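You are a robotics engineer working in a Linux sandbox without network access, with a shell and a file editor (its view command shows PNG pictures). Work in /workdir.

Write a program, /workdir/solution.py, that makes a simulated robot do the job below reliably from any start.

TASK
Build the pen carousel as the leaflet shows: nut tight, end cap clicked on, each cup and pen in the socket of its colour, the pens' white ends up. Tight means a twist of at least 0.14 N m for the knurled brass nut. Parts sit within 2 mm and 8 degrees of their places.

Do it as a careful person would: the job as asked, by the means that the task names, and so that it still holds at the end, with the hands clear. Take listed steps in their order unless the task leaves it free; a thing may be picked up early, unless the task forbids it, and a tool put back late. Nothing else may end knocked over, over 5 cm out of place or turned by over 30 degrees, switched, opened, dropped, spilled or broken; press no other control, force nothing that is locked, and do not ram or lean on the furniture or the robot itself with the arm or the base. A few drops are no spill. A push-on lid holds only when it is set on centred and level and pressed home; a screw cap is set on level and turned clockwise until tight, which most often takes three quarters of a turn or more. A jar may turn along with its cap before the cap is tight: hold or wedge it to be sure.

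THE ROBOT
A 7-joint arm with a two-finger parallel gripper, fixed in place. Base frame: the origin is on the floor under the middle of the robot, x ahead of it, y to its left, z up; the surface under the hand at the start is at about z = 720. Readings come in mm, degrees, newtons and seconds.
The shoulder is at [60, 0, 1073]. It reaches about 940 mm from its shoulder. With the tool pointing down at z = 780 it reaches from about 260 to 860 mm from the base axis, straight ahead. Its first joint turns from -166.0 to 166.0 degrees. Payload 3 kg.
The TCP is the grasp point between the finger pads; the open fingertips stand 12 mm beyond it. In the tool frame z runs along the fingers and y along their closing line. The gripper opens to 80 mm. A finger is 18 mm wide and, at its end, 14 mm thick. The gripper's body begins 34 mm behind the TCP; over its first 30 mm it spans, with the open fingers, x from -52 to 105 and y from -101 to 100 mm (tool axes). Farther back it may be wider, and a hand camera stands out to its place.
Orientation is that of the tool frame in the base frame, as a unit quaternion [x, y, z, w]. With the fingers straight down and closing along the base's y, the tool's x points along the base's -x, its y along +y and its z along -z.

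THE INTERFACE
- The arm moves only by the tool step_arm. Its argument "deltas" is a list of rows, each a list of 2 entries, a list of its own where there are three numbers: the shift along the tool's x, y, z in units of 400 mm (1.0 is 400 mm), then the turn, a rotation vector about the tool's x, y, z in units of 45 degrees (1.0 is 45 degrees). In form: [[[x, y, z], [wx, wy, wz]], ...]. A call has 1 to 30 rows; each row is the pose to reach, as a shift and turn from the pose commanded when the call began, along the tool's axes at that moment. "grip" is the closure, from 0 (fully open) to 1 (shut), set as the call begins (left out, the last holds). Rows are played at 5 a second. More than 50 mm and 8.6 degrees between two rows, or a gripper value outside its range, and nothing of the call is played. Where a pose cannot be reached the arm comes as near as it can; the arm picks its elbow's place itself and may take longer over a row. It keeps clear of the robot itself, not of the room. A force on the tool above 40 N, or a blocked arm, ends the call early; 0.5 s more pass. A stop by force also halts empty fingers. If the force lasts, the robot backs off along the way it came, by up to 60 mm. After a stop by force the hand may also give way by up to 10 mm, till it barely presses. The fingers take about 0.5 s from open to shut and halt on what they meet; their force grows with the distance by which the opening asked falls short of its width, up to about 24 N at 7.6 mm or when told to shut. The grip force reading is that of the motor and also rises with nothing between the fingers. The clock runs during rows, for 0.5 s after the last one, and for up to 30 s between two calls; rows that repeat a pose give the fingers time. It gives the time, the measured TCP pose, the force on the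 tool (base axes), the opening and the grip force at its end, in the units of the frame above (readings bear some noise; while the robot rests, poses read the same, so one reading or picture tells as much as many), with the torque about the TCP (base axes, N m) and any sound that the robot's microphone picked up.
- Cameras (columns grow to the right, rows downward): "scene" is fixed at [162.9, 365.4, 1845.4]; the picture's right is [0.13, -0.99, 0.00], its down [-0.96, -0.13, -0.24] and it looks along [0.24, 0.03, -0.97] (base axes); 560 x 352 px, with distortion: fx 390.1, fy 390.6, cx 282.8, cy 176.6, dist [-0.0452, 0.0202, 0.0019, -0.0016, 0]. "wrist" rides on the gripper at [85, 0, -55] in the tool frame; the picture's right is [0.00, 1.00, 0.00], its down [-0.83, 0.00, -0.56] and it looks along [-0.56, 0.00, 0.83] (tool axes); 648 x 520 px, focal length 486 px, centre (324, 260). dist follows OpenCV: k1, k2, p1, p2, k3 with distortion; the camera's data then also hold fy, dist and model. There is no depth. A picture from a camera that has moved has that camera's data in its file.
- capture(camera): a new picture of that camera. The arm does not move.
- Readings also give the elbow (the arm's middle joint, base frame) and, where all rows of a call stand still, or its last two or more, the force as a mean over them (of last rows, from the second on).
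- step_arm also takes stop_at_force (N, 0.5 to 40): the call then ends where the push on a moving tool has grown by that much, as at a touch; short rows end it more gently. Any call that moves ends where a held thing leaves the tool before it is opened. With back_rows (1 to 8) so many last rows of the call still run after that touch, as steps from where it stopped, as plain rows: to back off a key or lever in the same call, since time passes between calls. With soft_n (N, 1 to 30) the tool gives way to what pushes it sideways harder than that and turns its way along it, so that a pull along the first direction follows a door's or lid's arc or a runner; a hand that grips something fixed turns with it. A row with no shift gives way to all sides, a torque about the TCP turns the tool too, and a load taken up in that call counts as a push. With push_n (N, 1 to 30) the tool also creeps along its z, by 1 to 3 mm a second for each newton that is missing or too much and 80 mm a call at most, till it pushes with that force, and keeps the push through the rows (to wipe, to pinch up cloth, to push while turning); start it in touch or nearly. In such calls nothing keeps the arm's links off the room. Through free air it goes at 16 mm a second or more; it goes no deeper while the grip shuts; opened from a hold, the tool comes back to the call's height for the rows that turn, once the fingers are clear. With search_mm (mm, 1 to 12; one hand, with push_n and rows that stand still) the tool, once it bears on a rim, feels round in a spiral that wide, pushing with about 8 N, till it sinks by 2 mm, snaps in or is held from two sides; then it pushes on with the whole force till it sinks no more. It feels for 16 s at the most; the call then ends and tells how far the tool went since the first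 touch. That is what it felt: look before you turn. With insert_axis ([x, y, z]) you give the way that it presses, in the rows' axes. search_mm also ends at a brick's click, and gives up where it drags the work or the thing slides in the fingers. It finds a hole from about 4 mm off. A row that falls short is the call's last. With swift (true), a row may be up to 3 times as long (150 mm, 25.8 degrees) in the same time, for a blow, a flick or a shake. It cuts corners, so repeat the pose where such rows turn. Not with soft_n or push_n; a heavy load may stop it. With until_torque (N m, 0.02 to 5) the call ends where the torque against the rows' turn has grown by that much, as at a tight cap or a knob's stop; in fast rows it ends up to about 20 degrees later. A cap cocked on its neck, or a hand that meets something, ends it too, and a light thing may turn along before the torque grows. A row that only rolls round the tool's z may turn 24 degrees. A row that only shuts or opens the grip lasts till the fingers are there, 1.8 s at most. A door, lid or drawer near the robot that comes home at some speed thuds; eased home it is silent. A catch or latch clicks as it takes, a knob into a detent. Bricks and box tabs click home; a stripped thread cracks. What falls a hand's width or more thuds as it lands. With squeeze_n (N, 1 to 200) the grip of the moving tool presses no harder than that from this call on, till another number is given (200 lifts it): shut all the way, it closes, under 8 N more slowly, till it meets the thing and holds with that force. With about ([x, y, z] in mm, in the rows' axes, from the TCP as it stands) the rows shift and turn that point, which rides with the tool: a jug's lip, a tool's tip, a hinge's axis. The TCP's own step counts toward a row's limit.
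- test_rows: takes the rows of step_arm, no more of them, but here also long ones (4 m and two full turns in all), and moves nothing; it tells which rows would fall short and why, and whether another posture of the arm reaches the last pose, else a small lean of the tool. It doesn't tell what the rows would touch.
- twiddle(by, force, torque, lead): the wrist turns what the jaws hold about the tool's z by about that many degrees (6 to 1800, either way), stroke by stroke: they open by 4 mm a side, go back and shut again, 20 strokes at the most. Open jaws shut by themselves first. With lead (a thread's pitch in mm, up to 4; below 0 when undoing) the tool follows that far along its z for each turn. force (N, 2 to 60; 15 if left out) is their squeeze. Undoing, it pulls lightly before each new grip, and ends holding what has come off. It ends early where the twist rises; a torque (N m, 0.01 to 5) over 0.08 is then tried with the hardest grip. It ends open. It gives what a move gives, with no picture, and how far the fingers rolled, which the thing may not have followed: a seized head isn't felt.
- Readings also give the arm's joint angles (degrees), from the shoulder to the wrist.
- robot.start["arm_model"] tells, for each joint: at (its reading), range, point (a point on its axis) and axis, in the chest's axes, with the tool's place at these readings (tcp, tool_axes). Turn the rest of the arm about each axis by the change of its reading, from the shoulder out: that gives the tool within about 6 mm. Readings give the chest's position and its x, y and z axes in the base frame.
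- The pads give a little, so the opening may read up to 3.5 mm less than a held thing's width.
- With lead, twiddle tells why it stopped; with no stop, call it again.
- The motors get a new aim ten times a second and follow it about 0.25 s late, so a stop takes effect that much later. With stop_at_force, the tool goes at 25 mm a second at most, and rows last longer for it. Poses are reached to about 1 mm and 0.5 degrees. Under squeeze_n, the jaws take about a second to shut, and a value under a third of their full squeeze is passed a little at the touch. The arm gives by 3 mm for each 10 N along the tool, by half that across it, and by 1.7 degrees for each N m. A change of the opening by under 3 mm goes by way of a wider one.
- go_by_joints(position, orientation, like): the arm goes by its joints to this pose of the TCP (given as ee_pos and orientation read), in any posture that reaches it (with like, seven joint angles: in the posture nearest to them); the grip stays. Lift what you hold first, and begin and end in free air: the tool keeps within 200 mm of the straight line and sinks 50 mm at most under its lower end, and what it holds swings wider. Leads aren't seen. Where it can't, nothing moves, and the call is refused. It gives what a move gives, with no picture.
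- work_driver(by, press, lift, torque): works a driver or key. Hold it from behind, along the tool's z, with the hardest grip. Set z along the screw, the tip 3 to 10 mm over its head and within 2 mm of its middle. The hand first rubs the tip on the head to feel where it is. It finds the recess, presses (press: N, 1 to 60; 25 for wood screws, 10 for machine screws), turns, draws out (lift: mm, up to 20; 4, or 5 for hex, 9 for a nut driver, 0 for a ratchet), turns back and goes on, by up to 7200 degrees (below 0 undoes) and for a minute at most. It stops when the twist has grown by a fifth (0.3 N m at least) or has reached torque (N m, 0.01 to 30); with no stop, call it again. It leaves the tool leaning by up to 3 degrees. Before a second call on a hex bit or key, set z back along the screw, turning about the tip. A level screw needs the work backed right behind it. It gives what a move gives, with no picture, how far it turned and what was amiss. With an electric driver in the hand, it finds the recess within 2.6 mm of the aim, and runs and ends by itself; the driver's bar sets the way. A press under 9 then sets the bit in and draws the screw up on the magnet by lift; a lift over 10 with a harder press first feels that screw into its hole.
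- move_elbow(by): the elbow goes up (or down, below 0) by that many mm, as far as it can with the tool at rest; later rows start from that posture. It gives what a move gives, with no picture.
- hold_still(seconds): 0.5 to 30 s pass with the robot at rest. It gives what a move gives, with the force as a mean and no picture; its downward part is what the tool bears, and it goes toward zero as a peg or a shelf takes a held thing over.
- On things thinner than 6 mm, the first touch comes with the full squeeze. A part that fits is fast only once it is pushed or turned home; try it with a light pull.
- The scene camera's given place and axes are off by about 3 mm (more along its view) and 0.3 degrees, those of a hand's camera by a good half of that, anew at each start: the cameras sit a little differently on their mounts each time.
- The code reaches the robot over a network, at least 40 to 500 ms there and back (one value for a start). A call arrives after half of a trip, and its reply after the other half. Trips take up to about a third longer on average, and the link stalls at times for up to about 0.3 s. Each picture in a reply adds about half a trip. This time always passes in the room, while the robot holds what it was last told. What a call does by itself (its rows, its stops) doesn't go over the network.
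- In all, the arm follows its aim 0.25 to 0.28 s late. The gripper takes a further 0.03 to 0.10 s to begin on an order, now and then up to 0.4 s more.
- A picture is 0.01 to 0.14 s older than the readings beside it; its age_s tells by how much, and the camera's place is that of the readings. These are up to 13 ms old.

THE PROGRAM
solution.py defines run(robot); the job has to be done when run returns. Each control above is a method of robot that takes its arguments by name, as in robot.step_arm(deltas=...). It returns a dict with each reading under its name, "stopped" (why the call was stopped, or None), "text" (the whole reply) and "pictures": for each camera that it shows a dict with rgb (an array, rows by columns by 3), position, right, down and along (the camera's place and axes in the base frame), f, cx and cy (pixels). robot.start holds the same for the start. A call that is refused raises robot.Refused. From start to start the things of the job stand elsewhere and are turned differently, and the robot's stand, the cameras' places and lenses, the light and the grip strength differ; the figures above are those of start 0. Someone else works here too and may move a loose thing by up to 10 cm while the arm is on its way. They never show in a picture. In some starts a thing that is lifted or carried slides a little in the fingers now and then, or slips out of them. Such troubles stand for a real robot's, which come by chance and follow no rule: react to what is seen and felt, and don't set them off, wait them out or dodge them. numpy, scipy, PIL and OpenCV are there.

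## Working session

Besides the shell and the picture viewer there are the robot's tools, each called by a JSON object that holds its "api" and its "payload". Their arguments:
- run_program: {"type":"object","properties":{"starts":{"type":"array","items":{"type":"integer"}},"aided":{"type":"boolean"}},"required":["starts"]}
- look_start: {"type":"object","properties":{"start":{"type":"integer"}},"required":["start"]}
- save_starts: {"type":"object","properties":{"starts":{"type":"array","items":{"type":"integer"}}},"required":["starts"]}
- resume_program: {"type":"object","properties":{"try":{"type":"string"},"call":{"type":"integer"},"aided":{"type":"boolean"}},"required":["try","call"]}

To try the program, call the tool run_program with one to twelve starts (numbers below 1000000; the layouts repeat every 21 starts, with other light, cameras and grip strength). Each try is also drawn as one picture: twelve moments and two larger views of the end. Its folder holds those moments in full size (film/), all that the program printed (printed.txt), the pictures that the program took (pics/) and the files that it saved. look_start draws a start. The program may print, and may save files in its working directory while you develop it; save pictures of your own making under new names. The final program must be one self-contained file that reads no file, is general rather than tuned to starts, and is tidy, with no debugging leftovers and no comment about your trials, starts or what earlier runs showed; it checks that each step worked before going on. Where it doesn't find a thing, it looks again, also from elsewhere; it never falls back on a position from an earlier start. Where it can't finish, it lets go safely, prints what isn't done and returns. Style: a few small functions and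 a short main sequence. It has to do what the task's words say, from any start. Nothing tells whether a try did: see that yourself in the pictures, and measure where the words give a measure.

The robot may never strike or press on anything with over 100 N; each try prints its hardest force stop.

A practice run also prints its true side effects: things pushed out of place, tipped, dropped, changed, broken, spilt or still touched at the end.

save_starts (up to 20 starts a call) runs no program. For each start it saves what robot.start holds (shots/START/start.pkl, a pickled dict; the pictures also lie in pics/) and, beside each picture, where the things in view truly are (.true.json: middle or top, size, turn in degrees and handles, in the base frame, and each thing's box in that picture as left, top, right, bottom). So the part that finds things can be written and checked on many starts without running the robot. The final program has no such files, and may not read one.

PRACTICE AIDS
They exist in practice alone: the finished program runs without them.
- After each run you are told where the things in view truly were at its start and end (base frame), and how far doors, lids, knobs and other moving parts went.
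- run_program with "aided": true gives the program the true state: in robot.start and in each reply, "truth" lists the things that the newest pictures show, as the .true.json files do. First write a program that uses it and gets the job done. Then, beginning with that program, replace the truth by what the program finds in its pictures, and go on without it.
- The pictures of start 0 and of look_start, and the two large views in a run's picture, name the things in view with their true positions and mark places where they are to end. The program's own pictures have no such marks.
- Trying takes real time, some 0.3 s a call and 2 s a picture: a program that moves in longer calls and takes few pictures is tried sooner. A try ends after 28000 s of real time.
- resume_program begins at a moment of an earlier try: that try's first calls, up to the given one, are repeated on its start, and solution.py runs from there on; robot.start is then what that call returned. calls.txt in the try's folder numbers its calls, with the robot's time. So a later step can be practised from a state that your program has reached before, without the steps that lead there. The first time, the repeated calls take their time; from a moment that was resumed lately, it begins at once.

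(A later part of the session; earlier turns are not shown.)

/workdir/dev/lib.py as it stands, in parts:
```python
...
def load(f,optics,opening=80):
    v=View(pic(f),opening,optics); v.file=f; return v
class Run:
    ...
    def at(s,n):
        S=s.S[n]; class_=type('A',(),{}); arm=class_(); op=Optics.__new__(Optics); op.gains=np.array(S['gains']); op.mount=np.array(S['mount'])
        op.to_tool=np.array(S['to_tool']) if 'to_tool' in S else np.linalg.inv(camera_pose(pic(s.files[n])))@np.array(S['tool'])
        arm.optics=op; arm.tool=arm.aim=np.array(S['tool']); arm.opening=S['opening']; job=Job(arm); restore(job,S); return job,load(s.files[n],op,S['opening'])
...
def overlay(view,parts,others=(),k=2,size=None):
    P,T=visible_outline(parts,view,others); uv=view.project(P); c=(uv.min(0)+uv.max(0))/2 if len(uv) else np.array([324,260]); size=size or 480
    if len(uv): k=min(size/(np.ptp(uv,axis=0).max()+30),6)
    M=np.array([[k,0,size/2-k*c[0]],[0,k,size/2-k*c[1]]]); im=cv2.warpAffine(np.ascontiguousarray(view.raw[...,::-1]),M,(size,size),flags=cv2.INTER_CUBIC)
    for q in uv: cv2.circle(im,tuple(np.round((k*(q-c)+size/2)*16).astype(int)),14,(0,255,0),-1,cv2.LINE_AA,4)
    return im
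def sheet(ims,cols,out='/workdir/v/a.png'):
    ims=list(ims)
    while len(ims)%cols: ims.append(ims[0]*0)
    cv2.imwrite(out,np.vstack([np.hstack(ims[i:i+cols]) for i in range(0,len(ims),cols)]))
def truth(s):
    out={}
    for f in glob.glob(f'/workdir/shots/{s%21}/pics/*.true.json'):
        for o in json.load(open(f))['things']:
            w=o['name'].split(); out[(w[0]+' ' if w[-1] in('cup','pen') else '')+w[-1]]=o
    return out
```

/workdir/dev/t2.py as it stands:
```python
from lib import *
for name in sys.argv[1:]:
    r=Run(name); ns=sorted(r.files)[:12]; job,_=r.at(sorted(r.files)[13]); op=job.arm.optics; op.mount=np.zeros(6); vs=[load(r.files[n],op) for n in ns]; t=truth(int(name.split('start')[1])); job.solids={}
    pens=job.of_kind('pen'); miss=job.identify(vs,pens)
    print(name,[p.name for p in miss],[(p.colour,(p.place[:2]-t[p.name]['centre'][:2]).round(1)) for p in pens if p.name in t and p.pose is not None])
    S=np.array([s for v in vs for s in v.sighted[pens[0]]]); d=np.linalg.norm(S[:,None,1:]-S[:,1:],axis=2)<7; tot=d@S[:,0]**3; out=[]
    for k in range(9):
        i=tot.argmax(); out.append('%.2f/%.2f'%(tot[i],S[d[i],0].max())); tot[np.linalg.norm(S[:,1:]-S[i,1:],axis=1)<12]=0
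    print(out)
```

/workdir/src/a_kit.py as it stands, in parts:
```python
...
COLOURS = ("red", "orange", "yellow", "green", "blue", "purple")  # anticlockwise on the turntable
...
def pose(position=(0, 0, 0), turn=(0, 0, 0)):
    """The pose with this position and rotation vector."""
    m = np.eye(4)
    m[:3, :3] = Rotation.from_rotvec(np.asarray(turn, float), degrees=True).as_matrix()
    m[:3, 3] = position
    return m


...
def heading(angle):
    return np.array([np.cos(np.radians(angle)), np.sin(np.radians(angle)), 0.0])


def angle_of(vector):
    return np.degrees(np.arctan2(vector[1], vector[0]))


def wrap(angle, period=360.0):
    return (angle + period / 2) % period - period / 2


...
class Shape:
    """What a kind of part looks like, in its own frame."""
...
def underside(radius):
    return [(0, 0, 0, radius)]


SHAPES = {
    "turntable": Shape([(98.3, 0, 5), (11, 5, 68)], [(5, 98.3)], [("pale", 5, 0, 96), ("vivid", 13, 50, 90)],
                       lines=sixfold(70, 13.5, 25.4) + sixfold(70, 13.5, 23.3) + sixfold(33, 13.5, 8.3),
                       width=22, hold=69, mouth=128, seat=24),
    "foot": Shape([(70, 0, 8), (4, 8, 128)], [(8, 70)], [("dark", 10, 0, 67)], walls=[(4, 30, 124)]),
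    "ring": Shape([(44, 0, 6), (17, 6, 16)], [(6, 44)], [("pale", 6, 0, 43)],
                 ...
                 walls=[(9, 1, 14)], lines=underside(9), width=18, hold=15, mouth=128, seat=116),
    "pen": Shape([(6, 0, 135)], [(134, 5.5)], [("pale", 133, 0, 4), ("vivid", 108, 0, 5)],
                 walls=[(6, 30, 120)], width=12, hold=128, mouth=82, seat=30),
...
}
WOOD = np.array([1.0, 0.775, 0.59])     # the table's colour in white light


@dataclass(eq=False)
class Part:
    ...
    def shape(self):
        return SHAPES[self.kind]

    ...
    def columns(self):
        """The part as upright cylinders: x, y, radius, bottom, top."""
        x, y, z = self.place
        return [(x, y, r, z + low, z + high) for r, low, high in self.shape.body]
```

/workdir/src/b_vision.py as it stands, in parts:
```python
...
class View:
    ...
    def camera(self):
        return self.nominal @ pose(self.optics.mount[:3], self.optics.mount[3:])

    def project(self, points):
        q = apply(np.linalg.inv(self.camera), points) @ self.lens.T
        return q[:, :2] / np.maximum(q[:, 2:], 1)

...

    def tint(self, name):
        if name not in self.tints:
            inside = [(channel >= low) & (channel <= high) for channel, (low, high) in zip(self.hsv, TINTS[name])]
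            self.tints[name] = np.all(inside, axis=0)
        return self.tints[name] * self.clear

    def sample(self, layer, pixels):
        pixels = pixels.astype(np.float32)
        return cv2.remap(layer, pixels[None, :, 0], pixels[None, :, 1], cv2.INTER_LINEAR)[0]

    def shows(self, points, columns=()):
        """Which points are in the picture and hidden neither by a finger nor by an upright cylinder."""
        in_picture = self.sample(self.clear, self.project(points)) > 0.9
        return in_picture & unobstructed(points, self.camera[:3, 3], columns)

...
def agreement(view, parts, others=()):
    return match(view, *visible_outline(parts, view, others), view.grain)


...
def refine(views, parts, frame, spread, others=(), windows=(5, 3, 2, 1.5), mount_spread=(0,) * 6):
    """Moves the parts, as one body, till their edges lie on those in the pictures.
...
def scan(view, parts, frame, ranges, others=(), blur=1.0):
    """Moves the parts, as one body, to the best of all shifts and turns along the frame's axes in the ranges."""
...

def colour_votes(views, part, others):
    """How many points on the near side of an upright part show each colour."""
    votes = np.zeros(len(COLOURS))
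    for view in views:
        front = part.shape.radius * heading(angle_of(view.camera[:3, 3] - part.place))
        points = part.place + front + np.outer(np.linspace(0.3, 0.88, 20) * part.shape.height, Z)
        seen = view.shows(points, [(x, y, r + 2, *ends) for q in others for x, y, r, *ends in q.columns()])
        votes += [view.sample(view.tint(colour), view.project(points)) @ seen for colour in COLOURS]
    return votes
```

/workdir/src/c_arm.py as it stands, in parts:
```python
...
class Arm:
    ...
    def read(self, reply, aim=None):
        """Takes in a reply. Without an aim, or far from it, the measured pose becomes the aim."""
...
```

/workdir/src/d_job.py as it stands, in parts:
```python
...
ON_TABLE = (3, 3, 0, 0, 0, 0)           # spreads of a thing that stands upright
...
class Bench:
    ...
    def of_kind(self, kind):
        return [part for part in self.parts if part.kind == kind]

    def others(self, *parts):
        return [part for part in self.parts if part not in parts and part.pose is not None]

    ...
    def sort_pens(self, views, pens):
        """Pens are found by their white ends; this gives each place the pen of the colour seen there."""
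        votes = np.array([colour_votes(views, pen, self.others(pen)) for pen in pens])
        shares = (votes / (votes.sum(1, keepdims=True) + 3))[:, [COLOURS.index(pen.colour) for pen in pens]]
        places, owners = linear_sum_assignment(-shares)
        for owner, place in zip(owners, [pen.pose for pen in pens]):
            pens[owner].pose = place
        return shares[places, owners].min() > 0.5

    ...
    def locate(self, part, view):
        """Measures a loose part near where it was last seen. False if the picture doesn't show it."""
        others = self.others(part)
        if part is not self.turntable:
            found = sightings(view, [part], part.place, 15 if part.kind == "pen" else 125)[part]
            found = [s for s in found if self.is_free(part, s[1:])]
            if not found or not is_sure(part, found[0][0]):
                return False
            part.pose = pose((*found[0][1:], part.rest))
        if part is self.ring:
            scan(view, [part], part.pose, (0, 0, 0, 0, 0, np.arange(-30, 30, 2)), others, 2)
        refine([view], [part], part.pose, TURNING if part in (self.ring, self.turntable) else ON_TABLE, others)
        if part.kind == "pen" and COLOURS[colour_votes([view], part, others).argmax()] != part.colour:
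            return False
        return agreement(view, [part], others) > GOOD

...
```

```bash
cd /workdir/dev; export OMP_NUM_THREADS=1; cat > t3.py <<'E'
from lib import *
for name in sys.argv[1:]:
    r=Run(name); ns=sorted(r.files); job,_=r.at(ns[-1]); op=job.arm.optics; vs=[load(r.files[n],op) for n in ns[:12]]; t=truth(int(name.split('start')[1])); job.solids={}
    print(name,op.mount.round(1))
    if 'purple pen' not in t: t['purple pen']={'centre':np.array(t['blue pen']['centre'])+t['green pen']['centre']-np.array(t['red pen']['centre'])}
    pens=[Part('pen',c,pose((*t[c+' pen']['centre'][:2],728))) for c in COLOURS]
    for p in pens:
        out=''; tot=0
        for v in vs:
            front=6*heading(angle_of(v.camera[:3,3]-p.place)); P=p.place+front+np.outer(np.linspace(35,118,20),Z)
            seen=v.shows(P,[(x,y,r+2,*e) for q in pens if q is not p for x,y,r,*e in q.columns()])
            if seen.sum()>10:
                uv=v.project(P)[seen]; c=np.median(v.sample(v.image,uv),0); ang=np.degrees(np.arctan2(np.hypot(*(v.camera[:3,3]-p.place)[:2]),v.camera[2,3]-800))
                d=c/c.sum()-WOOD/WOOD.sum(); w=np.array([d[0]-(d[1]+d[2])/2,(d[1]-d[2])*.866]); tot=tot+w
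                out+=' | %2.0f° a%.0f m%.2f'%(ang,angle_of(w),np.hypot(*w))
        print('  %-7s'%p.colour,'%4.0f'%angle_of(tot),out)
E
python3 t3.py 012_start0 012_start3 012_start4 012_start9
```

```text
012_start0 [ 1.2  1.9 -0.2 -0.3 -0.1  0. ]
  red        2  | 22° a-2 m0.12 | 25° a4 m0.25
  orange    21  | 29° a22 m0.31 | 29° a20 m0.18 | 18° a21 m0.18 | 18° a21 m0.20
  yellow    57  | 29° a58 m0.18 | 15° a64 m0.13 | 23° a51 m0.23
  green    137  | 39° a133 m0.22 | 27° a153 m0.12 | 28° a131 m0.18
  blue    -140  | 33° a-139 m0.29 | 23° a-140 m0.18 | 20° a-139 m0.21
  purple  -109  | 36° a-106 m0.22 | 28° a-119 m0.14 | 24° a-106 m0.16
012_start3 [-0.7  2.1 -0.4 -0.1 -0.  -0.3]
  red        4  | 21° a4 m0.14 | 25° a5 m0.21 | 11° a9 m0.13 | 19° a2 m0.29
  orange    20  | 20° a20 m0.26 | 17° a20 m0.17 |  8° a21 m0.12
  yellow    53  | 16° a58 m0.16 | 22° a51 m0.20 | 12° a50 m0.13 | 18° a53 m0.22
  green    130  | 26° a141 m0.10 | 29° a126 m0.13 | 13° a110 m0.07 | 21° a134 m0.19
  blue    -142  | 24° a-140 m0.21 | 22° a-146 m0.14 | 31° a-141 m0.23 |  5° a-146 m0.09 | 24° a-141 m0.24
  purple  -108  | 28° a-111 m0.12 | 27° a-107 m0.12 |  9° a-101 m0.03 | 26° a-107 m0.19
012_start4 [0. 0. 0. 0. 0. 0.]
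  red        3  | 30° a1 m0.32 | 19° a5 m0.11 | 13° a9 m0.12 | 17° a2 m0.26
  orange    21  | 30° a20 m0.29 | 12° a21 m0.11 | 30° a20 m0.29 |  8° a23 m0.10
  yellow    52  | 26° a54 m0.23 | 14° a57 m0.10 | 14° a48 m0.13 | 16° a51 m0.19
  green    133  | 34° a135 m0.22 | 25° a148 m0.12 | 15° a115 m0.08 | 19° a127 m0.18
  blue    -141  | 33° a-140 m0.30 | 18° a-140 m0.13 | 33° a-143 m0.18 |  7° a-143 m0.06 | 22° a-141 m0.23
  purple  -110  | 24° a-122 m0.10 | 11° a-105 m0.04 | 24° a-103 m0.17
012_start9 [0. 0. 0. 0. 0. 0.]
  red        6  | 29° a3 m0.33 |  8° a19 m0.07 | 27° a7 m0.21
  orange    21  | 32° a21 m0.32 |  7° a22 m0.13 | 20° a20 m0.20
  yellow    59  | 27° a53 m0.28 |  1° a-158 m0.12 | 25° a47 m0.21
  green    123  | 32° a130 m0.19 | 14° a110 m0.07 | 29° a121 m0.14 |  4° a122 m0.05
  blue    -141  | 10° a-146 m0.07 | 22° a-138 m0.13
  purple  -102  | 16° a-108 m0.06 | 26° a-99 m0.11 | 23° a-98 m0.11 |  6° a-111 m0.05
```

```bash
cd /workdir; export OMP_NUM_THREADS=1; python3 - <<'E'
import re
def sub(f,a,b):
    s=open(f).read(); assert s.count(a)==1,(f,a,s.count(a)); open(f,'w').write(s.replace(a,b))
sub('src/a_kit.py','[("pale", 133, 0, 4), ("vivid", 108, 0, 5)]','[("pale", 133, 0, 4), ("not pale", 133, 8, 11)]')
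sub('src/a_kit.py','''WOOD = np.array([1.0, 0.775, 0.59])     # the table's colour in white light
''','''WOOD = np.array([1.0, 0.775, 0.59])     # the table's colour in white light
PEN_HUES = dict(zip(COLOURS, (3, 21, 54, 132, -141, -108)))     # counted round the table's colour, which pens mirror
''')
s=open('src/b_vision.py').read() if False else None
for f in ('src/a_kit.py','src/b_vision.py'):
    s=open(f).read()
    if 'def colour_votes' in s:
        s=s[:s.index('def colour_votes')]+'''def pen_hue(views, pen, others):
    """The hue of an upright pen's near side, to compare with PEN_HUES."""
    total = np.zeros(3)
    for view in views:
        front = pen.shape.radius * heading(angle_of(view.camera[:3, 3] - pen.place))
        points = pen.place + front + np.outer(np.linspace(0.28, 0.88, 20) * pen.shape.height, Z)
        seen = view.shows(points, [(x, y, r + 2, *ends) for q in others for x, y, r, *ends in q.columns()])
        if seen.sum() > 5:
            pixels = view.project(points[seen])
            colour = np.median(view.sample(view.image, pixels), axis=0)
            total += (colour / colour.sum() - WOOD / WOOD.sum()) * np.linalg.norm(pixels[0] - pixels[-1])
    red, green, blue = total
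    return angle_of((red - (green + blue) / 2, 0.866 * (green - blue)))
'''
        open(f,'w').write(s)
    if 'def tint(self' in s:
        sub(f,'''    def tint(self, name):
''','''    def tint(self, name):
        if name.startswith("not "):
            return self.clear - self.tint(name[4:])
''')
sub('src/d_job.py','''        votes = np.array([colour_votes(views, pen, self.others(pen)) for pen in pens])
        shares = (votes / (votes.sum(1, keepdims=True) + 3))[:, [COLOURS.index(pen.colour) for pen in pens]]
        places, owners = linear_sum_assignment(-shares)
''','''        hues = np.array([[pen_hue(views, pen, self.others(pen))] for pen in pens])
        errors = abs(wrap(hues - [PEN_HUES[pen.colour] for pen in pens]))
        places, owners = linear_sum_assignment(errors ** 2)
''')
sub('src/d_job.py','return shares[places, owners].min() > 0.5','return errors[places, owners].max() < 25')
sub('src/d_job.py','''        if part.kind == "pen" and COLOURS[colour_votes([view], part, others).argmax()] != part.colour:
''','''        if part.kind == "pen" and abs(wrap(pen_hue([view], part, others) - PEN_HUES[part.colour])) > 30:
''')
E
cd dev; python3 t2.py 012_start0 012_start3 012_start4 012_start9
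```

```text
012_start0 [] [('red', array([-1.9, -3.4])), ('orange', array([-1.8, -2.7])), ('yellow', array([-1.8, -2.8])), ('green', array([-1.8, -3.2])), ('blue', array([-1. , -3.5]))]
['1.38/0.79', '1.36/0.86', '1.14/0.80', '1.08/0.82', '0.98/0.79', '0.96/0.81', '0.26/0.64', '0.19/0.57', '0.12/0.50']
012_start3 [] [('red', array([-2. , -0.9])), ('orange', array([-1.8, -1.7])), ('yellow', array([-2.3, -2.4])), ('green', array([-2. , -1.6])), ('blue', array([-2.6, -1.4]))]
['2.35/0.91', '2.11/0.82', '1.87/0.91', '1.54/0.84', '1.15/0.85', '0.99/0.87', '0.27/0.64', '0.25/0.63', '0.21/0.59']
012_start4 [] [('red', array([-0.9,  0.6])), ('orange', array([-1.9,  0.5])), ('yellow', array([-0.6,  1.3])), ('green', array([-1.4,  1. ])), ('blue', array([-1. ,  1.3])), ('purple', array([-1. ,  0.8]))]
['2.22/0.88', '2.17/0.88', '1.68/0.84', '1.41/0.83', '1.10/0.78', '0.83/0.71', '0.34/0.70', '0.26/0.63', '0.22/0.60']
012_start9 [] [('red', array([ 0.2, -3. ])), ('orange', array([ 0.1, -2.1])), ('yellow', array([ 0.1, -2.7])), ('green', array([-0. , -2.2])), ('blue', array([-0.5, -3.4]))]
['1.66/0.84', '1.59/0.88', '1.20/0.80', '1.09/0.89', '0.99/0.80', '0.99/0.81', '0.49/0.79', '0.29/0.66', '0.21/0.59']
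```

```bash
cd /workdir; export OMP_NUM_THREADS=1; cat src/[a-y]_*.py src/z_dev.py > solution.py; python3 -c "import solution"
```

```text
(no output)
```

{"api": "run_program", "payload": {"starts": [0,3,4,9]}}

```text
start 0: the program ran to its end; ended at 975 s after 510 calls; force stops 0; side effects: none; picture: runs/014_start0/film.png
truly, at the start (base frame, mm): carousel foot middle [414.0, 559.0, 784.0], turned -44.0 degrees; sealed bearing middle [257.0, 467.0, 725.0], turned 38.0 degrees; carousel turntable middle [272.0, 718.0, 754.0], turned -25.0 degrees; wooden sleeve middle [508.0, 337.0, 743.0], turned 123.0 degrees; pen ring middle [378.0, 369.0, 728.0], turned -91.0 degrees; nylon collar middle [753.0, 334.0, 724.0], turned -29.0 degrees; red clip cup middle [446.0, 248.0, 741.0], turned -127.0 degrees; red felt pen middle [643.0, 384.0, 795.0], turned -34.0 degrees; orange clip cup middle [100.0, 645.0, 741.0], turned 124.0 degrees; orange felt pen middle [575.0, 369.0, 795.0], turned -34.0 degrees; yellow clip cup middle [102.0, 798.0, 741.0], turned -165.0 degrees; yellow felt pen middle [615.0, 342.0, 795.0], turned -34.0 degrees; green clip cup middle [673.0, 175.0, 741.0], turned -146.0 degrees; green felt pen middle [671.0, 425.0, 795.0], turned -34.0 degrees; blue clip cup middle [180.0, 554.0, 741.0], turned 29.0 degrees; blue felt pen middle [603.0, 411.0, 795.0], turned -34.0 degrees
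truly, at the end (base frame, mm): carousel foot middle [414.0, 559.0, 784.0], turned -44.0 degrees; carousel turntable middle [415.0, 559.0, 778.0], turned -37.0 degrees; wooden sleeve middle [415.0, 558.0, 773.0], turned 146.0 degrees; pen ring middle [415.0, 559.0, 804.0], turned -97.0 degrees; nylon collar middle [414.0, 558.0, 816.0], turned 2.0 degrees; red clip cup middle [446.0, 248.0, 741.0], turned -127.0 degrees; red felt pen middle [643.0, 384.0, 795.0], turned -34.0 degrees; orange clip cup middle [100.0, 645.0, 741.0], turned 124.0 degrees; orange felt pen middle [575.0, 369.0, 795.0], turned -34.0 degrees; yellow clip cup middle [102.0, 798.0, 741.0], turned -165.0 degrees; yellow felt pen middle [615.0, 342.0, 795.0], turned -34.0 degrees; green clip cup middle [673.0, 175.0, 741.0], turned -146.0 degrees; blue clip cup middle [180.0, 554.0, 741.0], turned 29.0 degrees; blue felt pen middle [603.0, 411.0, 795.0], turned -34.0 degrees; purple clip cup middle [49.0, 694.0, 741.0], turned -121.0 degrees; purple felt pen middle [631.0, 452.0, 795.0], turned -34.0 degrees
cap: can't see it in the fingers
cap: can't get hold of the cap
cap: can't get hold of the cap
cap: can't get hold of the cap
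cap: can't get hold of the cap
Not finished: can't get hold of the cap
calls 510 clock 974.5 cpu 182

start 3: the program ran to its end; ended at 745 s after 404 calls; force stops 0; side effects: none; picture: runs/014_start3/film.png
truly, at the start (base frame, mm): carousel foot middle [478.0, 512.0, 784.0], turned -139.0 degrees; sealed bearing middle [424.0, 238.0, 725.0], turned -106.0 degrees; carousel turntable middle [286.0, 655.0, 754.0], turned 146.0 degrees; wooden sleeve middle [587.0, 457.0, 743.0], turned 145.0 degrees; pen ring middle [360.0, 360.0, 728.0], turned -72.0 degrees; nylon collar middle [493.0, 191.0, 724.0], turned 125.0 degrees; red clip cup middle [563.0, 129.0, 741.0], turned -143.0 degrees; red felt pen middle [546.0, 301.0, 795.0], turned -53.0 degrees; orange clip cup middle [147.0, 759.0, 741.0], turned 114.0 degrees; orange felt pen middle [477.0, 309.0, 795.0], turned -53.0 degrees; yellow clip cup middle [27.0, 666.0, 741.0], turned 35.0 degrees; yellow felt pen middle [506.0, 271.0, 795.0], turned -53.0 degrees; green clip cup middle [714.0, 315.0, 741.0], turned -49.0 degrees; green felt pen middle [585.0, 332.0, 795.0], turned -53.0 degrees; blue clip cup middle [162.0, 456.0, 741.0], turned -62.0 degrees; blue felt pen middle [517.0, 339.0, 795.0], turned -53.0 degrees
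truly, at the end (base frame, mm): carousel turntable middle [478.0, 512.0, 778.0], turned 128.0 degrees; pen ring middle [477.0, 511.0, 804.0], turned 68.0 degrees; nylon collar middle [478.0, 513.0, 816.0], turned 156.0 degrees; red clip cup middle [563.0, 129.0, 741.0], turned -143.0 degrees; red felt pen middle [546.0, 301.0, 795.0], turned -53.0 degrees; orange clip cup middle [147.0, 759.0, 741.0], turned 114.0 degrees; orange felt pen middle [477.0, 309.0, 795.0], turned -53.0 degrees; yellow clip cup middle [27.0, 666.0, 741.0], turned 35.0 degrees; yellow felt pen middle [506.0, 271.0, 795.0], turned -53.0 degrees; green clip cup middle [714.0, 315.0, 741.0], turned -49.0 degrees; green felt pen middle [585.0, 332.0, 795.0], turned -53.0 degrees; blue clip cup middle [162.0, 456.0, 741.0], turned -62.0 degrees; blue felt pen middle [517.0, 339.0, 795.0], turned -53.0 degrees; purple clip cup middle [258.0, 436.0, 741.0], turned 104.0 degrees; purple felt pen middle [556.0, 370.0, 795.0], turned -53.0 degrees; knurled brass nut middle [478.0, 512.0, 829.0], turned -90.0 degrees
ring: it slipped out of the fingers
cap: can't see it in the fingers
cap: can't see it in the fingers
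cap: can't get hold of the cap
cap: can't get hold of the cap
cap: can't get hold of the cap
Not finished: can't get hold of the cap
calls 404 clock 745.3 cpu 161

start 4: the program ran to its end; ended at 451 s after 242 calls; force stops 0; side effects: none; picture: runs/014_start4/film.png
truly, at the start (base frame, mm): carousel foot middle [575.0, 73.0, 784.0], turned -91.0 degrees; carousel turntable middle [588.0, 314.0, 754.0], turned -90.0 degrees; wooden sleeve middle [425.0, 45.0, 743.0], turned 131.0 degrees; pen ring middle [438.0, -102.0, 728.0], turned 155.0 degrees; nylon collar middle [839.0, -141.0, 724.0], turned 62.0 degrees; red clip cup middle [608.0, -246.0, 741.0], turned -75.0 degrees; red felt pen middle [619.0, -120.0, 795.0], turned -98.0 degrees; orange clip cup middle [404.0, 502.0, 741.0], turned -144.0 degrees; orange felt pen middle [577.0, -65.0, 795.0], turned -98.0 degrees; yellow clip cup middle [494.0, 458.0, 741.0], turned -69.0 degrees; yellow felt pen middle [570.0, -113.0, 795.0], turned -98.0 degrees; green clip cup middle [499.0, -305.0, 741.0], turned 47.0 degrees; green felt pen middle [669.0, -128.0, 795.0], turned -98.0 degrees; blue felt pen middle [626.0, -73.0, 795.0], turned -98.0 degrees; purple clip cup middle [651.0, 513.0, 741.0], turned -131.0 degrees; purple felt pen middle [676.0, -80.0, 795.0], turned -98.0 degrees
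truly, at the end (base frame, mm): carousel foot middle [575.0, 73.0, 784.0], turned -91.0 degrees; sealed bearing middle [575.0, 73.0, 739.0], turned 159.0 degrees; carousel turntable middle [421.0, 251.0, 776.0], turned -88.0 degrees; wooden sleeve middle [425.0, 45.0, 743.0], turned 131.0 degrees; pen ring middle [438.0, -102.0, 728.0], turned 155.0 degrees; nylon collar middle [839.0, -141.0, 724.0], turned 62.0 degrees; red clip cup middle [608.0, -246.0, 741.0], turned -75.0 degrees; red felt pen middle [619.0, -120.0, 795.0], turned -98.0 degrees; orange clip cup middle [404.0, 502.0, 741.0], turned -144.0 degrees; orange felt pen middle [577.0, -65.0, 795.0], turned -98.0 degrees; yellow clip cup middle [494.0, 458.0, 741.0], turned -69.0 degrees; yellow felt pen middle [570.0, -113.0, 795.0], turned -98.0 degrees; green clip cup middle [499.0, -305.0, 741.0], turned 47.0 degrees; green felt pen middle [669.0, -128.0, 795.0], turned -98.0 degrees; blue clip cup middle [386.0, 147.0, 741.0], turned -148.0 degrees; blue felt pen middle [626.0, -73.0, 795.0], turned -98.0 degrees
turntable: it won't go into its place
turntable: can't find the turntable
turntable: can't find the turntable
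turntable: can't find the turntable
turntable: can't find the turntable
Not finished: can't find the turntable
calls 242 clock 450.3 cpu 129

start 9: the program ran to its end; ended at 330 s after 226 calls; force stops 0; side effects: none; picture: runs/014_start9/film.png
truly, at the start (base frame, mm): carousel foot middle [516.0, 258.0, 784.0], turned -109.0 degrees; sealed bearing middle [371.0, 383.0, 725.0], turned 31.0 degrees; carousel turntable middle [561.0, 491.0, 754.0], turned -88.0 degrees; wooden sleeve middle [392.0, 453.0, 743.0], turned -6.0 degrees; pen ring middle [357.0, 167.0, 728.0], turned -168.0 degrees; nylon collar middle [304.0, 20.0, 724.0], turned 19.0 degrees; red clip cup middle [382.0, -33.0, 741.0], turned -52.0 degrees; red felt pen middle [543.0, -46.0, 795.0], turned -92.0 degrees; orange clip cup middle [321.0, 499.0, 741.0], turned -155.0 degrees; orange felt pen middle [495.0, 3.0, 795.0], turned -92.0 degrees; yellow clip cup middle [342.0, 656.0, 741.0], turned -127.0 degrees; yellow felt pen middle [493.0, -45.0, 795.0], turned -92.0 degrees; green clip cup middle [665.0, -115.0, 741.0], turned 174.0 degrees; green felt pen middle [593.0, -48.0, 795.0], turned -92.0 degrees; blue clip cup middle [585.0, 669.0, 741.0], turned -106.0 degrees; blue felt pen middle [545.0, 2.0, 795.0], turned -92.0 degrees
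truly, at the end (base frame, mm): carousel foot middle [516.0, 258.0, 784.0], turned -109.0 degrees; carousel turntable middle [515.0, 258.0, 778.0], turned -104.0 degrees; wooden sleeve middle [515.0, 258.0, 773.0], turned -29.0 degrees; pen ring middle [515.0, 259.0, 804.0], turned -164.0 degrees; red clip cup middle [382.0, -33.0, 741.0], turned -52.0 degrees; red felt pen middle [543.0, -46.0, 795.0], turned -92.0 degrees; orange clip cup middle [321.0, 499.0, 741.0], turned -155.0 degrees; orange felt pen middle [495.0, 3.0, 795.0], turned -92.0 degrees; yellow clip cup middle [342.0, 656.0, 741.0], turned -127.0 degrees; yellow felt pen middle [493.0, -45.0, 795.0], turned -92.0 degrees; green clip cup middle [665.0, -115.0, 741.0], turned 174.0 degrees; green felt pen middle [593.0, -48.0, 795.0], turned -92.0 degrees; blue clip cup middle [585.0, 669.0, 741.0], turned -106.0 degrees; blue felt pen middle [545.0, 2.0, 795.0], turned -92.0 degrees; purple clip cup middle [388.0, 525.0, 741.0], turned 87.0 degrees; purple felt pen middle [595.0, 0.0, 795.0], turned -92.0 degrees
collar: no room for the hand
collar: no room for the hand
collar: no room for the hand
collar: no room for the hand
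collar: no room for the hand
Not finished: no room for the hand
calls 226 clock 305.8 cpu 119
```

```bash
cd /workdir; grep -v '^ *[0-9]* *\(\. \|test None\|PIC\)' runs/014_start0/log.txt | cut -c1-220 | head -150
```

```text
   0 > survey  t=0
  13  < identify  = []  
  25   < sort_pens  = True  
  25  < identify  = []  
  37  < calibrate  = None [ 1.01  1.62 -0.2  -0.32 -0.03 -0.05] [0.89, 0.9, 0.86, 0.88]
  37 < survey  = None  
  37 > make_room  t=88
  37 < make_room  = None  
  37 > fit  bearing[258.6 463.3 720. ]0.0 t=88
  37  > pick  bearing[258.6 463.3 720. ]0.0 t=88
  38   < first_in_reach  = [258.6 463.3 733.7]roll23tilt-0.0 clear 39.7 
  42   < locate bearing[257.6 467.1 720. ]0.0 = True  [0.9]
  48   < take bearing[257.2 467.  720. ]0.0 = True  [0.96]
  48  < pick bearing[257.2 467.  720. ]0.0 = None  
  48  > insert  t=116
  49    < first_in_reach  = [415.8 559.5 816. ]roll25tilt0.1 clear 40.0 
  49   < best_turn  = 352.50  
  53   < measure_held  = True in_tool [ 0.4   0.42 13.39] axis [0.2 0.1] [0.88, 0.88]
  53   < measure_carousel  = True foot[414.4 558.7 720. ]0.0 [0.79]
  55   < measure_held  = True in_tool [ 0.41  0.42 13.38] axis [0.2 0.1] [0.85, 0.85]
  55   < measure_carousel  = True foot[414.6 558.7 720. ]0.0 [0.78]
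  59   < lower  = True  
  59  < insert  = None  
  60  > withdraw  bearing[413.9 558.2 802.8]-7.5 t=135
  61  < withdraw bearing[414.6 558.7 734. ]-7.5 = None  
  62   < measure_carousel  = True foot[414.7 558.8 720. ]0.0 [0.83]
  62  < check bearing[414.7 558.8 734. ]-7.5 = True  [0.95]
  62 < fit bearing[414.7 558.8 734. ]-7.5 = None  
  62 > fit  turntable[273.2 718.  720. ]-115.2 t=137
  62  > pick  turntable[273.2 718.  720. ]-115.2 t=137
  63   < first_in_reach  = [273.2 718.  789. ]roll21tilt-0.0 clear 40.0 
  66   < locate turntable[273. 718. 720.]-115.2 = True  [0.88]
  72   < take turntable[272.9 717.9 720. ]-115.2 = True  [0.78]
  72  < pick turntable[272.9 717.9 720. ]-115.2 = None  
  72  > insert  t=149
  73    < first_in_reach  = [414.7 558.9 816. ]roll25tilt0.2 clear 40.0 
  73   < best_turn  = 232.50  
  76   < measure_held  = True in_tool [-0.01  0.27 68.21] axis [0.2 0. ] [0.73, 0.73]
  78   < measure_held  = True in_tool [-0.01  0.27 68.21] axis [0.2 0. ] [0.73, 0.73]
  82   < lower  = True  
  82  < insert  = None  
  83  > withdraw  turntable[414.6 558.9 750.3]-127.6 t=170
  84  < withdraw turntable[414.7 558.8 744. ]-127.6 = None  
  85   < measure_carousel  = True turntable[415.2 558.9 744. ]-127.3 [0.83, 0.84]
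  85  < check turntable[415.2 558.9 744. ]-127.3 = True  [0.84]
  85 < fit turntable[415.2 558.9 744. ]-127.3 = None  
  85 > fit  sleeve[506.5 334.1 720. ]0.0 t=171
  85  > pick  sleeve[506.5 334.1 720. ]0.0 t=171
  86   < first_in_reach  = [506.5 334.1 766. ]roll23tilt-0.0 clear 17.5 
  89   < locate sleeve[507.7 336.8 720. ]0.0 = True  [0.8]
  95   < take sleeve[507.5 336.3 720. ]0.0 = True  [0.68]
  95  < pick sleeve[507.5 336.3 720. ]0.0 = None  
  95  > insert  t=186
  96    < first_in_reach  = [415.2 559.4 816. ]roll25tilt0.1 clear 40.0 
  96   < best_turn  = 150.00  
  99   < measure_held  = True in_tool [-0.92 -0.02 46.74] axis [1.2 0.7] [0.69, 0.69]
  99   < measure_carousel  = True turntable[415.5 558.7 744. ]-127.3 [0.82, 0.84]
 101   < measure_held  = True in_tool [-0.75 -0.01 46.65] axis [1.1 0.7] [0.72, 0.72]
 101   < measure_carousel  = True turntable[415.3 558.8 744. ]-127.3 [0.82, 0.82]
 105   < lower  = True  
 105  < insert  = None  
 106  > withdraw  sleeve[414.9 558.8 769.1]22.7 t=204
 107  < withdraw sleeve[415.3 558.8 750. ]22.7 = None  
 108   < measure_carousel  = True turntable[415.6 558.8 744. ]-127.1 [0.83, 0.84]
 108  < check sleeve[415.6 558.8 750. ]22.9 = True  [0.74]
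 108 < fit sleeve[415.6 558.8 750. ]22.9 = None  
 108 > fit  ring[377.2 365.9 720. ]0.0 t=206
 108  > pick  ring[377.2 365.9 720. ]0.0 t=206
 109   < first_in_reach  = [377.2 365.9 739.7]roll18tilt-0.0 clear 39.3 
 112   < locate ring[378.4 369.1 720. ]-1.3 = True  [0.98]
 118   < take ring[378.1 369.1 720. ]-1.4 = True  [0.94]
 118  < pick ring[378.1 369.1 720. ]-1.4 = None  
 118  > insert  t=220
 119    < first_in_reach  = [415.7 559.  816. ]roll4tilt0.0 clear 40.0 
 119   < best_turn  =   
 122   < measure_held  = True in_tool [ 0.38  0.37 19.36] axis [0.2 0.3] [0.82, 0.82]
 122   < measure_carousel  = True turntable[415.2 558.9 744. ]-127.0 [0.83, 0.83]
 124   < measure_held  = True in_tool [ 0.38  0.39 19.34] axis [0.2 0.3] [0.78, 0.78]
 124   < measure_carousel  = True turntable[415.  558.8 744. ]-127.1 [0.77, 0.77]
 128   < lower  = True  
 128  < insert  = None  
 129  > withdraw  ring[414.8 559.3 796.8]-7.5 t=237
 130  < withdraw ring[415.  558.8 796. ]-7.5 = None  
 131   < measure_carousel  = True turntable[415.2 559.  744. ]-127.1 [0.86, 0.86]
 131  < check ring[415.4 558.9 796. ]-7.3 = True  [0.91]
 131 < fit ring[415.4 558.9 796. ]-7.3 = None  
 131 > fit  collar[752.5 331.8 720. ]0.0 t=238
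 131  > pick  collar[752.5 331.8 720. ]0.0 t=238
 132   < first_in_reach  = [752.5 331.8 734.4]roll-26tilt-5.0 clear 13.8 
 135   < locate collar[753.5 334.5 720. ]0.0 = True  [0.89]
 141   < take collar[752.6 334.5 720. ]0.0 = True  [0.79]
 141  < pick collar[752.6 334.5 720. ]0.0 = None  
 141  > insert  t=253
 142    < first_in_reach  = [415.3 559.1 827.5]roll-27tilt-5.2 clear 40.0 
 142   < best_turn  = 157.50  
 146   < measure_held  = True in_tool [-0.71  0.31 16.53] axis [-3.7 -0.1] [0.6, 0.6]
 146   < measure_carousel  = True turntable[415.  559.1 744. ]-127.3 [0.82, 0.82]
 148   < measure_held  = True in_tool [-1.01  0.28 16.77] axis [-3.5 -0.2] [0.58, 0.58]
 148   < measure_carousel  = True turntable[415. 559. 744.]-127.3 [0.81, 0.81]
 152   < lower  = True  
 152  < insert  = None  
 153  > withdraw  collar[415.2 559.3 811.2]30.3 t=273
 154  < withdraw collar[415. 559. 812.]30.3 = None  
 155   < measure_carousel  = True turntable[415.2 558.9 744. ]-127.2 [0.84, 0.84]
 155  < check collar[415.2 558.9 812. ]30.4 = True  [0.47]
 155 < fit collar[415.2 558.9 812. ]30.4 = None  
 155 > fit  nut[527.  426.2 720. ]0.0 t=274
 155  > pick  nut[527.  426.2 720. ]0.0 t=274
 156   < first_in_reach  = [527.  426.2 733.7]roll-65tilt-0.0 clear 13.0 
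 159   < locate nut[526.2 426.6 720. ]0.0 = True  [0.92]
 165   < take nut[525.1 427.1 720. ]0.0 = True  [0.66]
 165  < pick nut[525.1 427.1 720. ]0.0 = None  
 165  > insert  t=290
 166    < first_in_reach  = [415.  558.9 833.4]roll-65tilt-0.0 clear 40.0 
 166   < best_turn  = 142.50  
 169   < measure_held  = True in_tool [-1.92  0.43 12.91] axis [-0.1 -0.5] [0.61, 0.61]
 169   < measure_carousel  = True turntable[415.3 559.3 744. ]-127.3 [0.85, 0.86]
 171   < measure_held  = True in_tool [-2.01  0.44 12.97] axis [ 0.  -0.6] [0.59, 0.59]
 171   < measure_carousel  = True turntable[414.9 559.2 744. ]-127.3 [0.82, 0.85]
 174   < lower  = True  
 174  < insert  = None  
 175  > tighten  nut[415.6 558.9 829.2]15.3 t=307
 183  < tighten nut[415.6 558.9 829.2]15.3 = None  
 183  > withdraw  nut[415.6 558.9 829.2]15.3 t=474
 184  < withdraw nut[414.9 559.2 821. ]15.3 = None  
 185   < measure_carousel  = True turntable[415.2 559.1 744. ]-127.2 [0.89, 0.89]
 185  < check nut[415.2 559.1 821. ]15.3 = True  [0.87]
 185 < fit nut[415.2 559.1 821. ]15.3 = None  
 185 > fit  cap[457.1 444.6 720. ]0.0 t=475
 185  > pick  cap[457.1 444.6 720. ]0.0 t=475
 186   < first_in_reach  = [457.1 444.6 735. ]roll57tilt-0.0 clear 12.8 
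 189   < locate cap[456.  444.7 720. ]0.0 = True  [0.67]
 195   < take cap[455.7 446.3 720. ]0.0 = True  [0.45]
 195  < pick cap[455.7 446.3 720. ]0.0 = None  
 195  > insert  t=491
 196    < first_in_reach  = [415.3 558.9 850.9]roll55tilt-0.0 clear 40.0 
 196   < best_turn  = 135.00  
 199   < measure_held  = False in_tool [-7.64 -0.43 23.5 ] axis [15.4  0.5] [-0.1, 0.39]
 199   ! insert Trouble("can't see it in the fingers")
 199  ! fit Trouble("can't see it in the fingers")
 199 > put_down  t=495
 200  < first_in_reach  = [545.5 218.1 744.7]roll95tilt15.6 clear 13.3 
 206 < put_down  = None  
 206 > fit  cap[543.7 219.2 720. ]14.8 t=509
 206  > pick  cap[543.7 219.2 720. ]14.8 t=509
 207   < first_in_reach  = [543.7 219.2 735. ]roll13tilt-0.0 clear 16.1 
 209   < locate cap[549.3 200.8 720. ]0.0 = False  [0.39]
 209   > search  cap[549.3 200.8 720. ]0.0 t=514
 218    < identify  = []  
 218   < search cap[550.9 202.5 720. ]0.0 = None  
```

```bash
cd /workdir/dev; export OMP_NUM_THREADS=1; sed -n '/ > fit  cap/,/> put_down/p' ../runs/014_start0/log.txt | head -32| cut -c1-200; sed -n '/> tighten/,/< tighten/p' ../runs/014_start0/log.txt | cut -c1-330;  sed -n '/> tighten/,/< tighten/p' ../runs/014_start3/log.txt | cut -c1-330; cat > t4.py <<'E'
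from lib import *
ims=[]
for name,ns in (('014_start0',(189,191,199)),):
    r=Run(name)
    for n in ns:
        job,v=r.at(n); cap=job.of_kind('cap')[0]
        ims.append(overlay(v,[cap],size=500))
r=Run('014_start3')
for n in sorted(r.files):
    job,v=r.at(n)
    if job.held and job.held.kind=='cap':
        for m in sorted(r.files)[sorted(r.files).index(n)-2:][:3]:
            job,v=r.at(m); ims.append(overlay(v,job.of_kind('cap'),size=500))
        break
sheet(ims,3)
E
python3 t4.py
```

```text
 185 > fit  cap[457.1 444.6 720. ]0.0 t=475
 185  > pick  cap[457.1 444.6 720. ]0.0 t=475
 186    test None
 186   < first_in_reach  = [457.1 444.6 735. ]roll57tilt-0.0 clear 12.8 
 187   . step16 {'grip': 0.0} [456.0, 444.1, 905.8] F[-0.5, -0.3, -1.2] w79.8 
 188   . step2  [456.2, 444.3, 894.7] F[-1.0, -0.4, 0.7] w79.8 
 189   PIC
 189   < locate cap[456.  444.7 720. ]0.0 = True  [0.67]
 190   . step5 {'grip': 0.62} [455.6, 444.2, 764.8] F[-0.2, 0.3, 0.4] w29.8 
 191   PIC
 192    . step2  [456.4, 445.6, 759.4] F[-0.6, -0.5, 0.8] w29.8 
 193    . step7 {'stop_at_force': 8} [455.4, 445.9, 738.4] F[-1.2, 0.0, -0.9] w29.8 
 194    . step4 {'stop_at_force': 5} [456.3, 446.2, 734.9] F[0.1, 0.0, 0.4] w29.8 
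 195    . step1 {'grip': 1.0} [456.3, 446.2, 734.9] F[-0.5, 0.1, 1.3] w17.3 
 195   < take cap[455.7 446.3 720. ]0.0 = True  [0.45]
 195  < pick cap[455.7 446.3 720. ]0.0 = None  
 195  > insert  t=491
 196     test None
 196    < first_in_reach  = [415.3 558.9 850.9]roll55tilt-0.0 clear 40.0 
 196   < best_turn  = 135.00  
 197   . step6  [455.4, 445.1, 877.9] F[-0.3, -0.4, -0.2] w17.5 
 198   . step5  [416.3, 560.8, 876.9] F[-0.4, -0.2, 0.9] w17.3 
 199   PIC
 199   < measure_held  = False in_tool [-7.64 -0.43 23.5 ] axis [15.4  0.5] [-0.1, 0.39]
 199   ! insert Trouble("can't see it in the fingers")
 199  ! fit Trouble("can't see it in the fingers")
 199 > put_down  t=495
 206 > fit  cap[543.7 219.2 720. ]14.8 t=509
 206  > pick  cap[543.7 219.2 720. ]14.8 t=509
 207    test None
 207   < first_in_reach  = [543.7 219.2 735. ]roll13tilt-0.0 clear 16.1 
 208   . step13 {'grip': 0.0} [543.0, 218.7, 896.0] F[0.7, 0.4, -0.1] w79.2 
 175  > tighten  nut[415.6 558.9 829.2]15.3 t=307
 176   . step3  [412.5, 560.5, 867.4] F[0.2, 0.6, 0.5] w38.1 
 177   . step16  [415.4, 559.5, 868.4] F[0.9, 0.2, -0.9] w38.1 
 178   . step3  [414.9, 559.1, 843.0] F[0.3, 0.4, -0.7] w38.1 
 179   . twid0 {'by': 990.0, 'force': 15, 'torque': 0.18, 'lead': 2.8} [413.7, 558.6, 839.5] F[-0.7, -1.0, 0.6] w42.5 fingers rolled: 990.0|strokes: 7
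 180   . twid0 {'by': 540.0, 'force': 15, 'torque': 0.18, 'lead': 2.8} [413.5, 558.6, 837.4] F[0.5, 0.0, 0.5] w42.3 fingers rolled: 540.0|strokes: 4
 181   . twid0 {'by': 270.0, 'force': 15, 'torque': 0.18, 'lead': 2.8} [414.0, 558.6, 836.7] F[-0.3, 0.0, 0.1] w42.3 fingers rolled: 270.0|strokes: 3
 182   . twid0 {'by': 180.0, 'force': 15, 'torque': 0.18, 'lead': 2.8} [414.0, 559.0, 835.8] F[-1.0, 0.4, 1.4] w42.3 fingers rolled: 180.0|strokes: 3
 183   . twid0 {'by': 720, 'force': 15, 'torque': 0.18, 'lead': 0.1} [414.2, 558.7, 835.1] F[-0.1, -0.3, -1.0] w43.0 fingers rolled: 128.0|strokes: 3|stopped: the twist at the wrist rose to the torque asked for
 183  < tighten nut[415.6 558.9 829.2]15.3 = None  
 225  > tighten  nut[478.9 513.4 828.2]38.3 t=362
 226   . step3  [477.3, 508.4, 866.7] F[-0.2, 0.4, -0.5] w37.7 
 227   . step5  [478.6, 510.2, 866.5] F[1.0, -0.4, 0.3] w37.7 
 228   . step3  [477.1, 511.1, 841.4] F[-1.4, 0.6, -0.3] w37.7 
 229   . twid0 {'by': 784.29, 'force': 15, 'torque': 0.18, 'lead': 2.8} [477.5, 512.2, 838.6] F[0.4, -0.2, 0.8] w42.7 fingers rolled: 784.0|strokes: 6
 230   . twid0 {'by': 424.29, 'force': 15, 'torque': 0.18, 'lead': 2.8} [477.6, 512.3, 837.6] F[-0.1, 0.3, -0.6] w42.4 fingers rolled: 424.0|strokes: 4
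 231   . twid0 {'by': 295.71, 'force': 15, 'torque': 0.18, 'lead': 2.8} [476.8, 511.6, 836.8] F[-0.4, 0.1, 1.0] w43.3 fingers rolled: 296.0|strokes: 3
 232   . twid0 {'by': 192.86, 'force': 15, 'torque': 0.18, 'lead': 2.8} [477.3, 512.0, 836.3] F[0.4, 0.3, 0.0] w43.2 fingers rolled: 193.0|strokes: 3
 233   . twid0 {'by': 720, 'force': 15, 'torque': 0.18, 'lead': 0.1} [477.5, 512.1, 834.6] F[0.5, -0.7, 0.2] w42.0 fingers rolled: 410.0|strokes: 5|stopped: the twist at the wrist rose to the torque asked for
 233  < tighten nut[478.9 513.4 828.2]38.3 = None  
```

View /workdir/v/a.png

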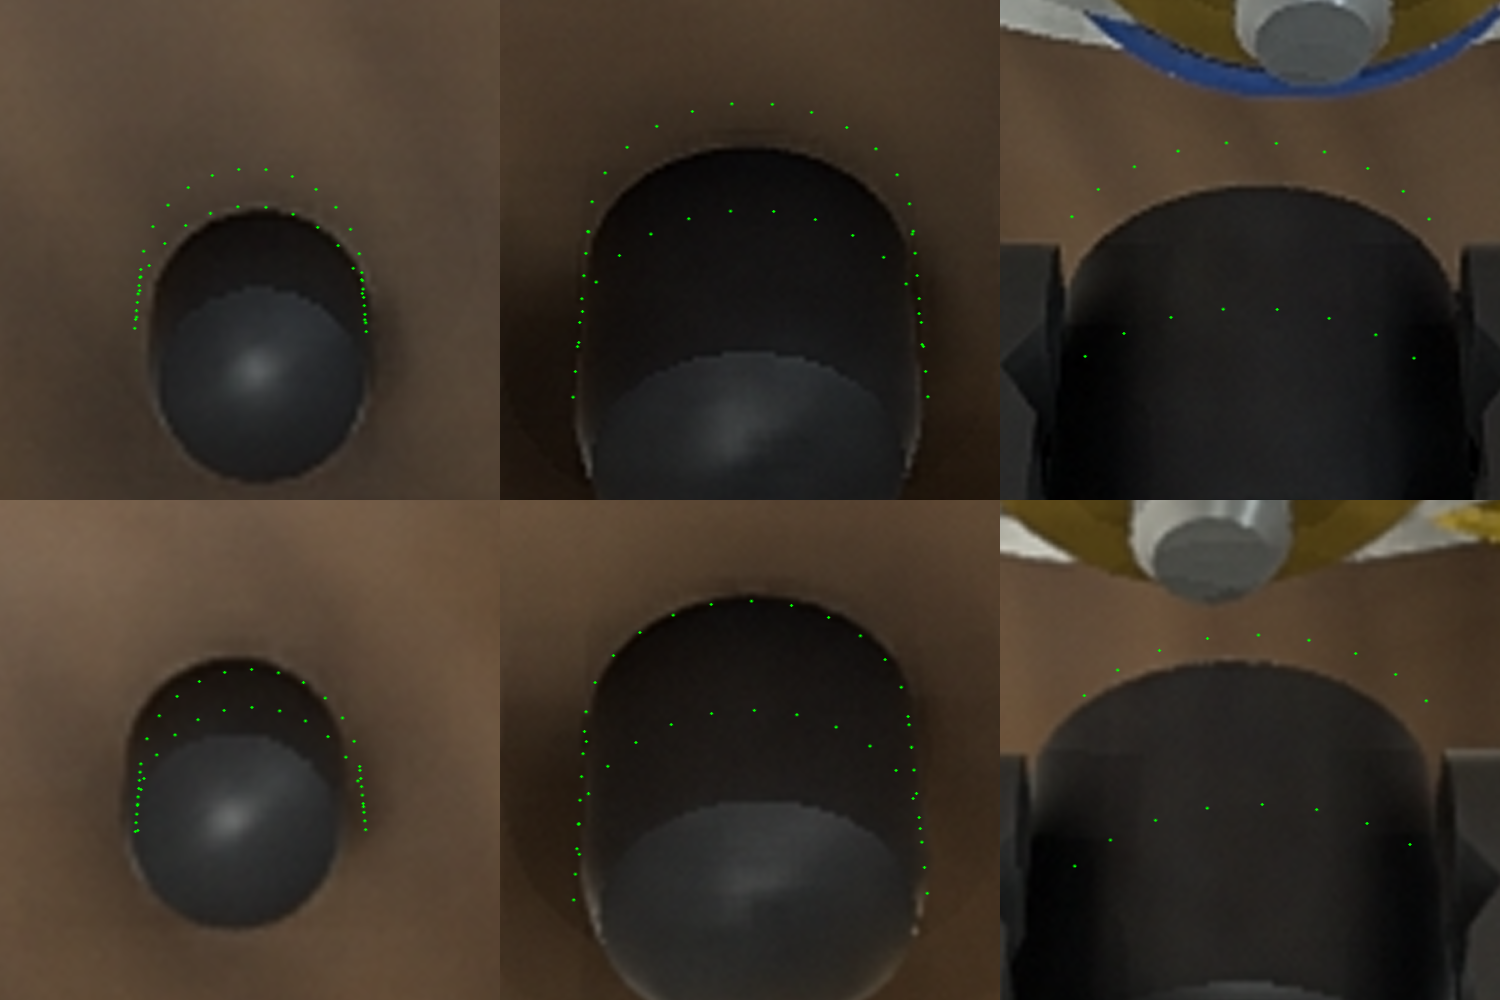

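```bash
cd /workdir/dev; export OMP_NUM_THREADS=1; cat > t4.py <<'E'
from lib import *
ims=[]
for name in ('014_start0','014_start3'):
    r=Run(name); N=sorted(r.files)
    n=[n for n in N if r.S[n]['held']=='cap'][0]; ms=N[N.index(n)-2:][:3]
    job,_=r.at(ms[1]); vs=[load(r.files[m],job.arm.optics,r.S[m]['opening']) for m in ms]; cap=job.of_kind('cap')[0]; p0=cap.pose.copy()
    best=[]
    for h in np.arange(13,19,.5):
      for R in (8,8.5,9):
        SHAPES['cap']=Shape([(9,0,h)],[(h,R)],[],walls=[(9,1,h-2)],lines=underside(9),width=18)
        cap.pose=p0.copy(); scan(vs[1],[cap],cap.pose,(np.arange(-4,4,.5),np.arange(-4,4,.5),0,0,0,0)); refine(vs[:2],[cap],cap.pose,ON_TABLE)
        best.append((agreement(vs[0],[cap])+agreement(vs[1],[cap]),h,R,cap.pose.copy()))
    best.sort(key=lambda b:-b[0]); print([(round(b[0],2),b[1],b[2],b[3][:2,3].round(1)) for b in best[:4]])
    _,h,R,cap.pose=best[0]; SHAPES['cap']=Shape([(9,0,h)],[(h,R)],[],walls=[(9,1,h-2)],lines=underside(9),width=18)
    ims+=[overlay(v,[cap],size=500) for v in vs[:2]]
    it=np.array(r.S[n]['in_tool']); it[:3,3]+= it[:3,:3]@(cap.place-np.array(r.S[n]['parts']['cap'][0])[:3,3])*0
    ims.append(cv2.resize(vs[2].raw[...,::-1][130:520,129:519],(500,500),interpolation=cv2.INTER_CUBIC))
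sheet(ims,3)
E
python3 t4.py
```

```text
[(1.61, np.float64(15.5), 8, array([455.4, 447.5])), (1.61, np.float64(15.0), 8, array([455.4, 447.6])), (1.58, np.float64(16.0), 8, array([455.6, 446.9])), (1.57, np.float64(14.5), 8, array([455.4, 447.7]))]
[(1.52, np.float64(15.0), 8, array([593.5, 230.4])), (1.52, np.float64(14.5), 8, array([593.6, 230.6])), (1.52, np.float64(15.5), 8, array([593.6, 230.2])), (1.51, np.float64(14.0), 8, array([593.5, 230.8]))]
```

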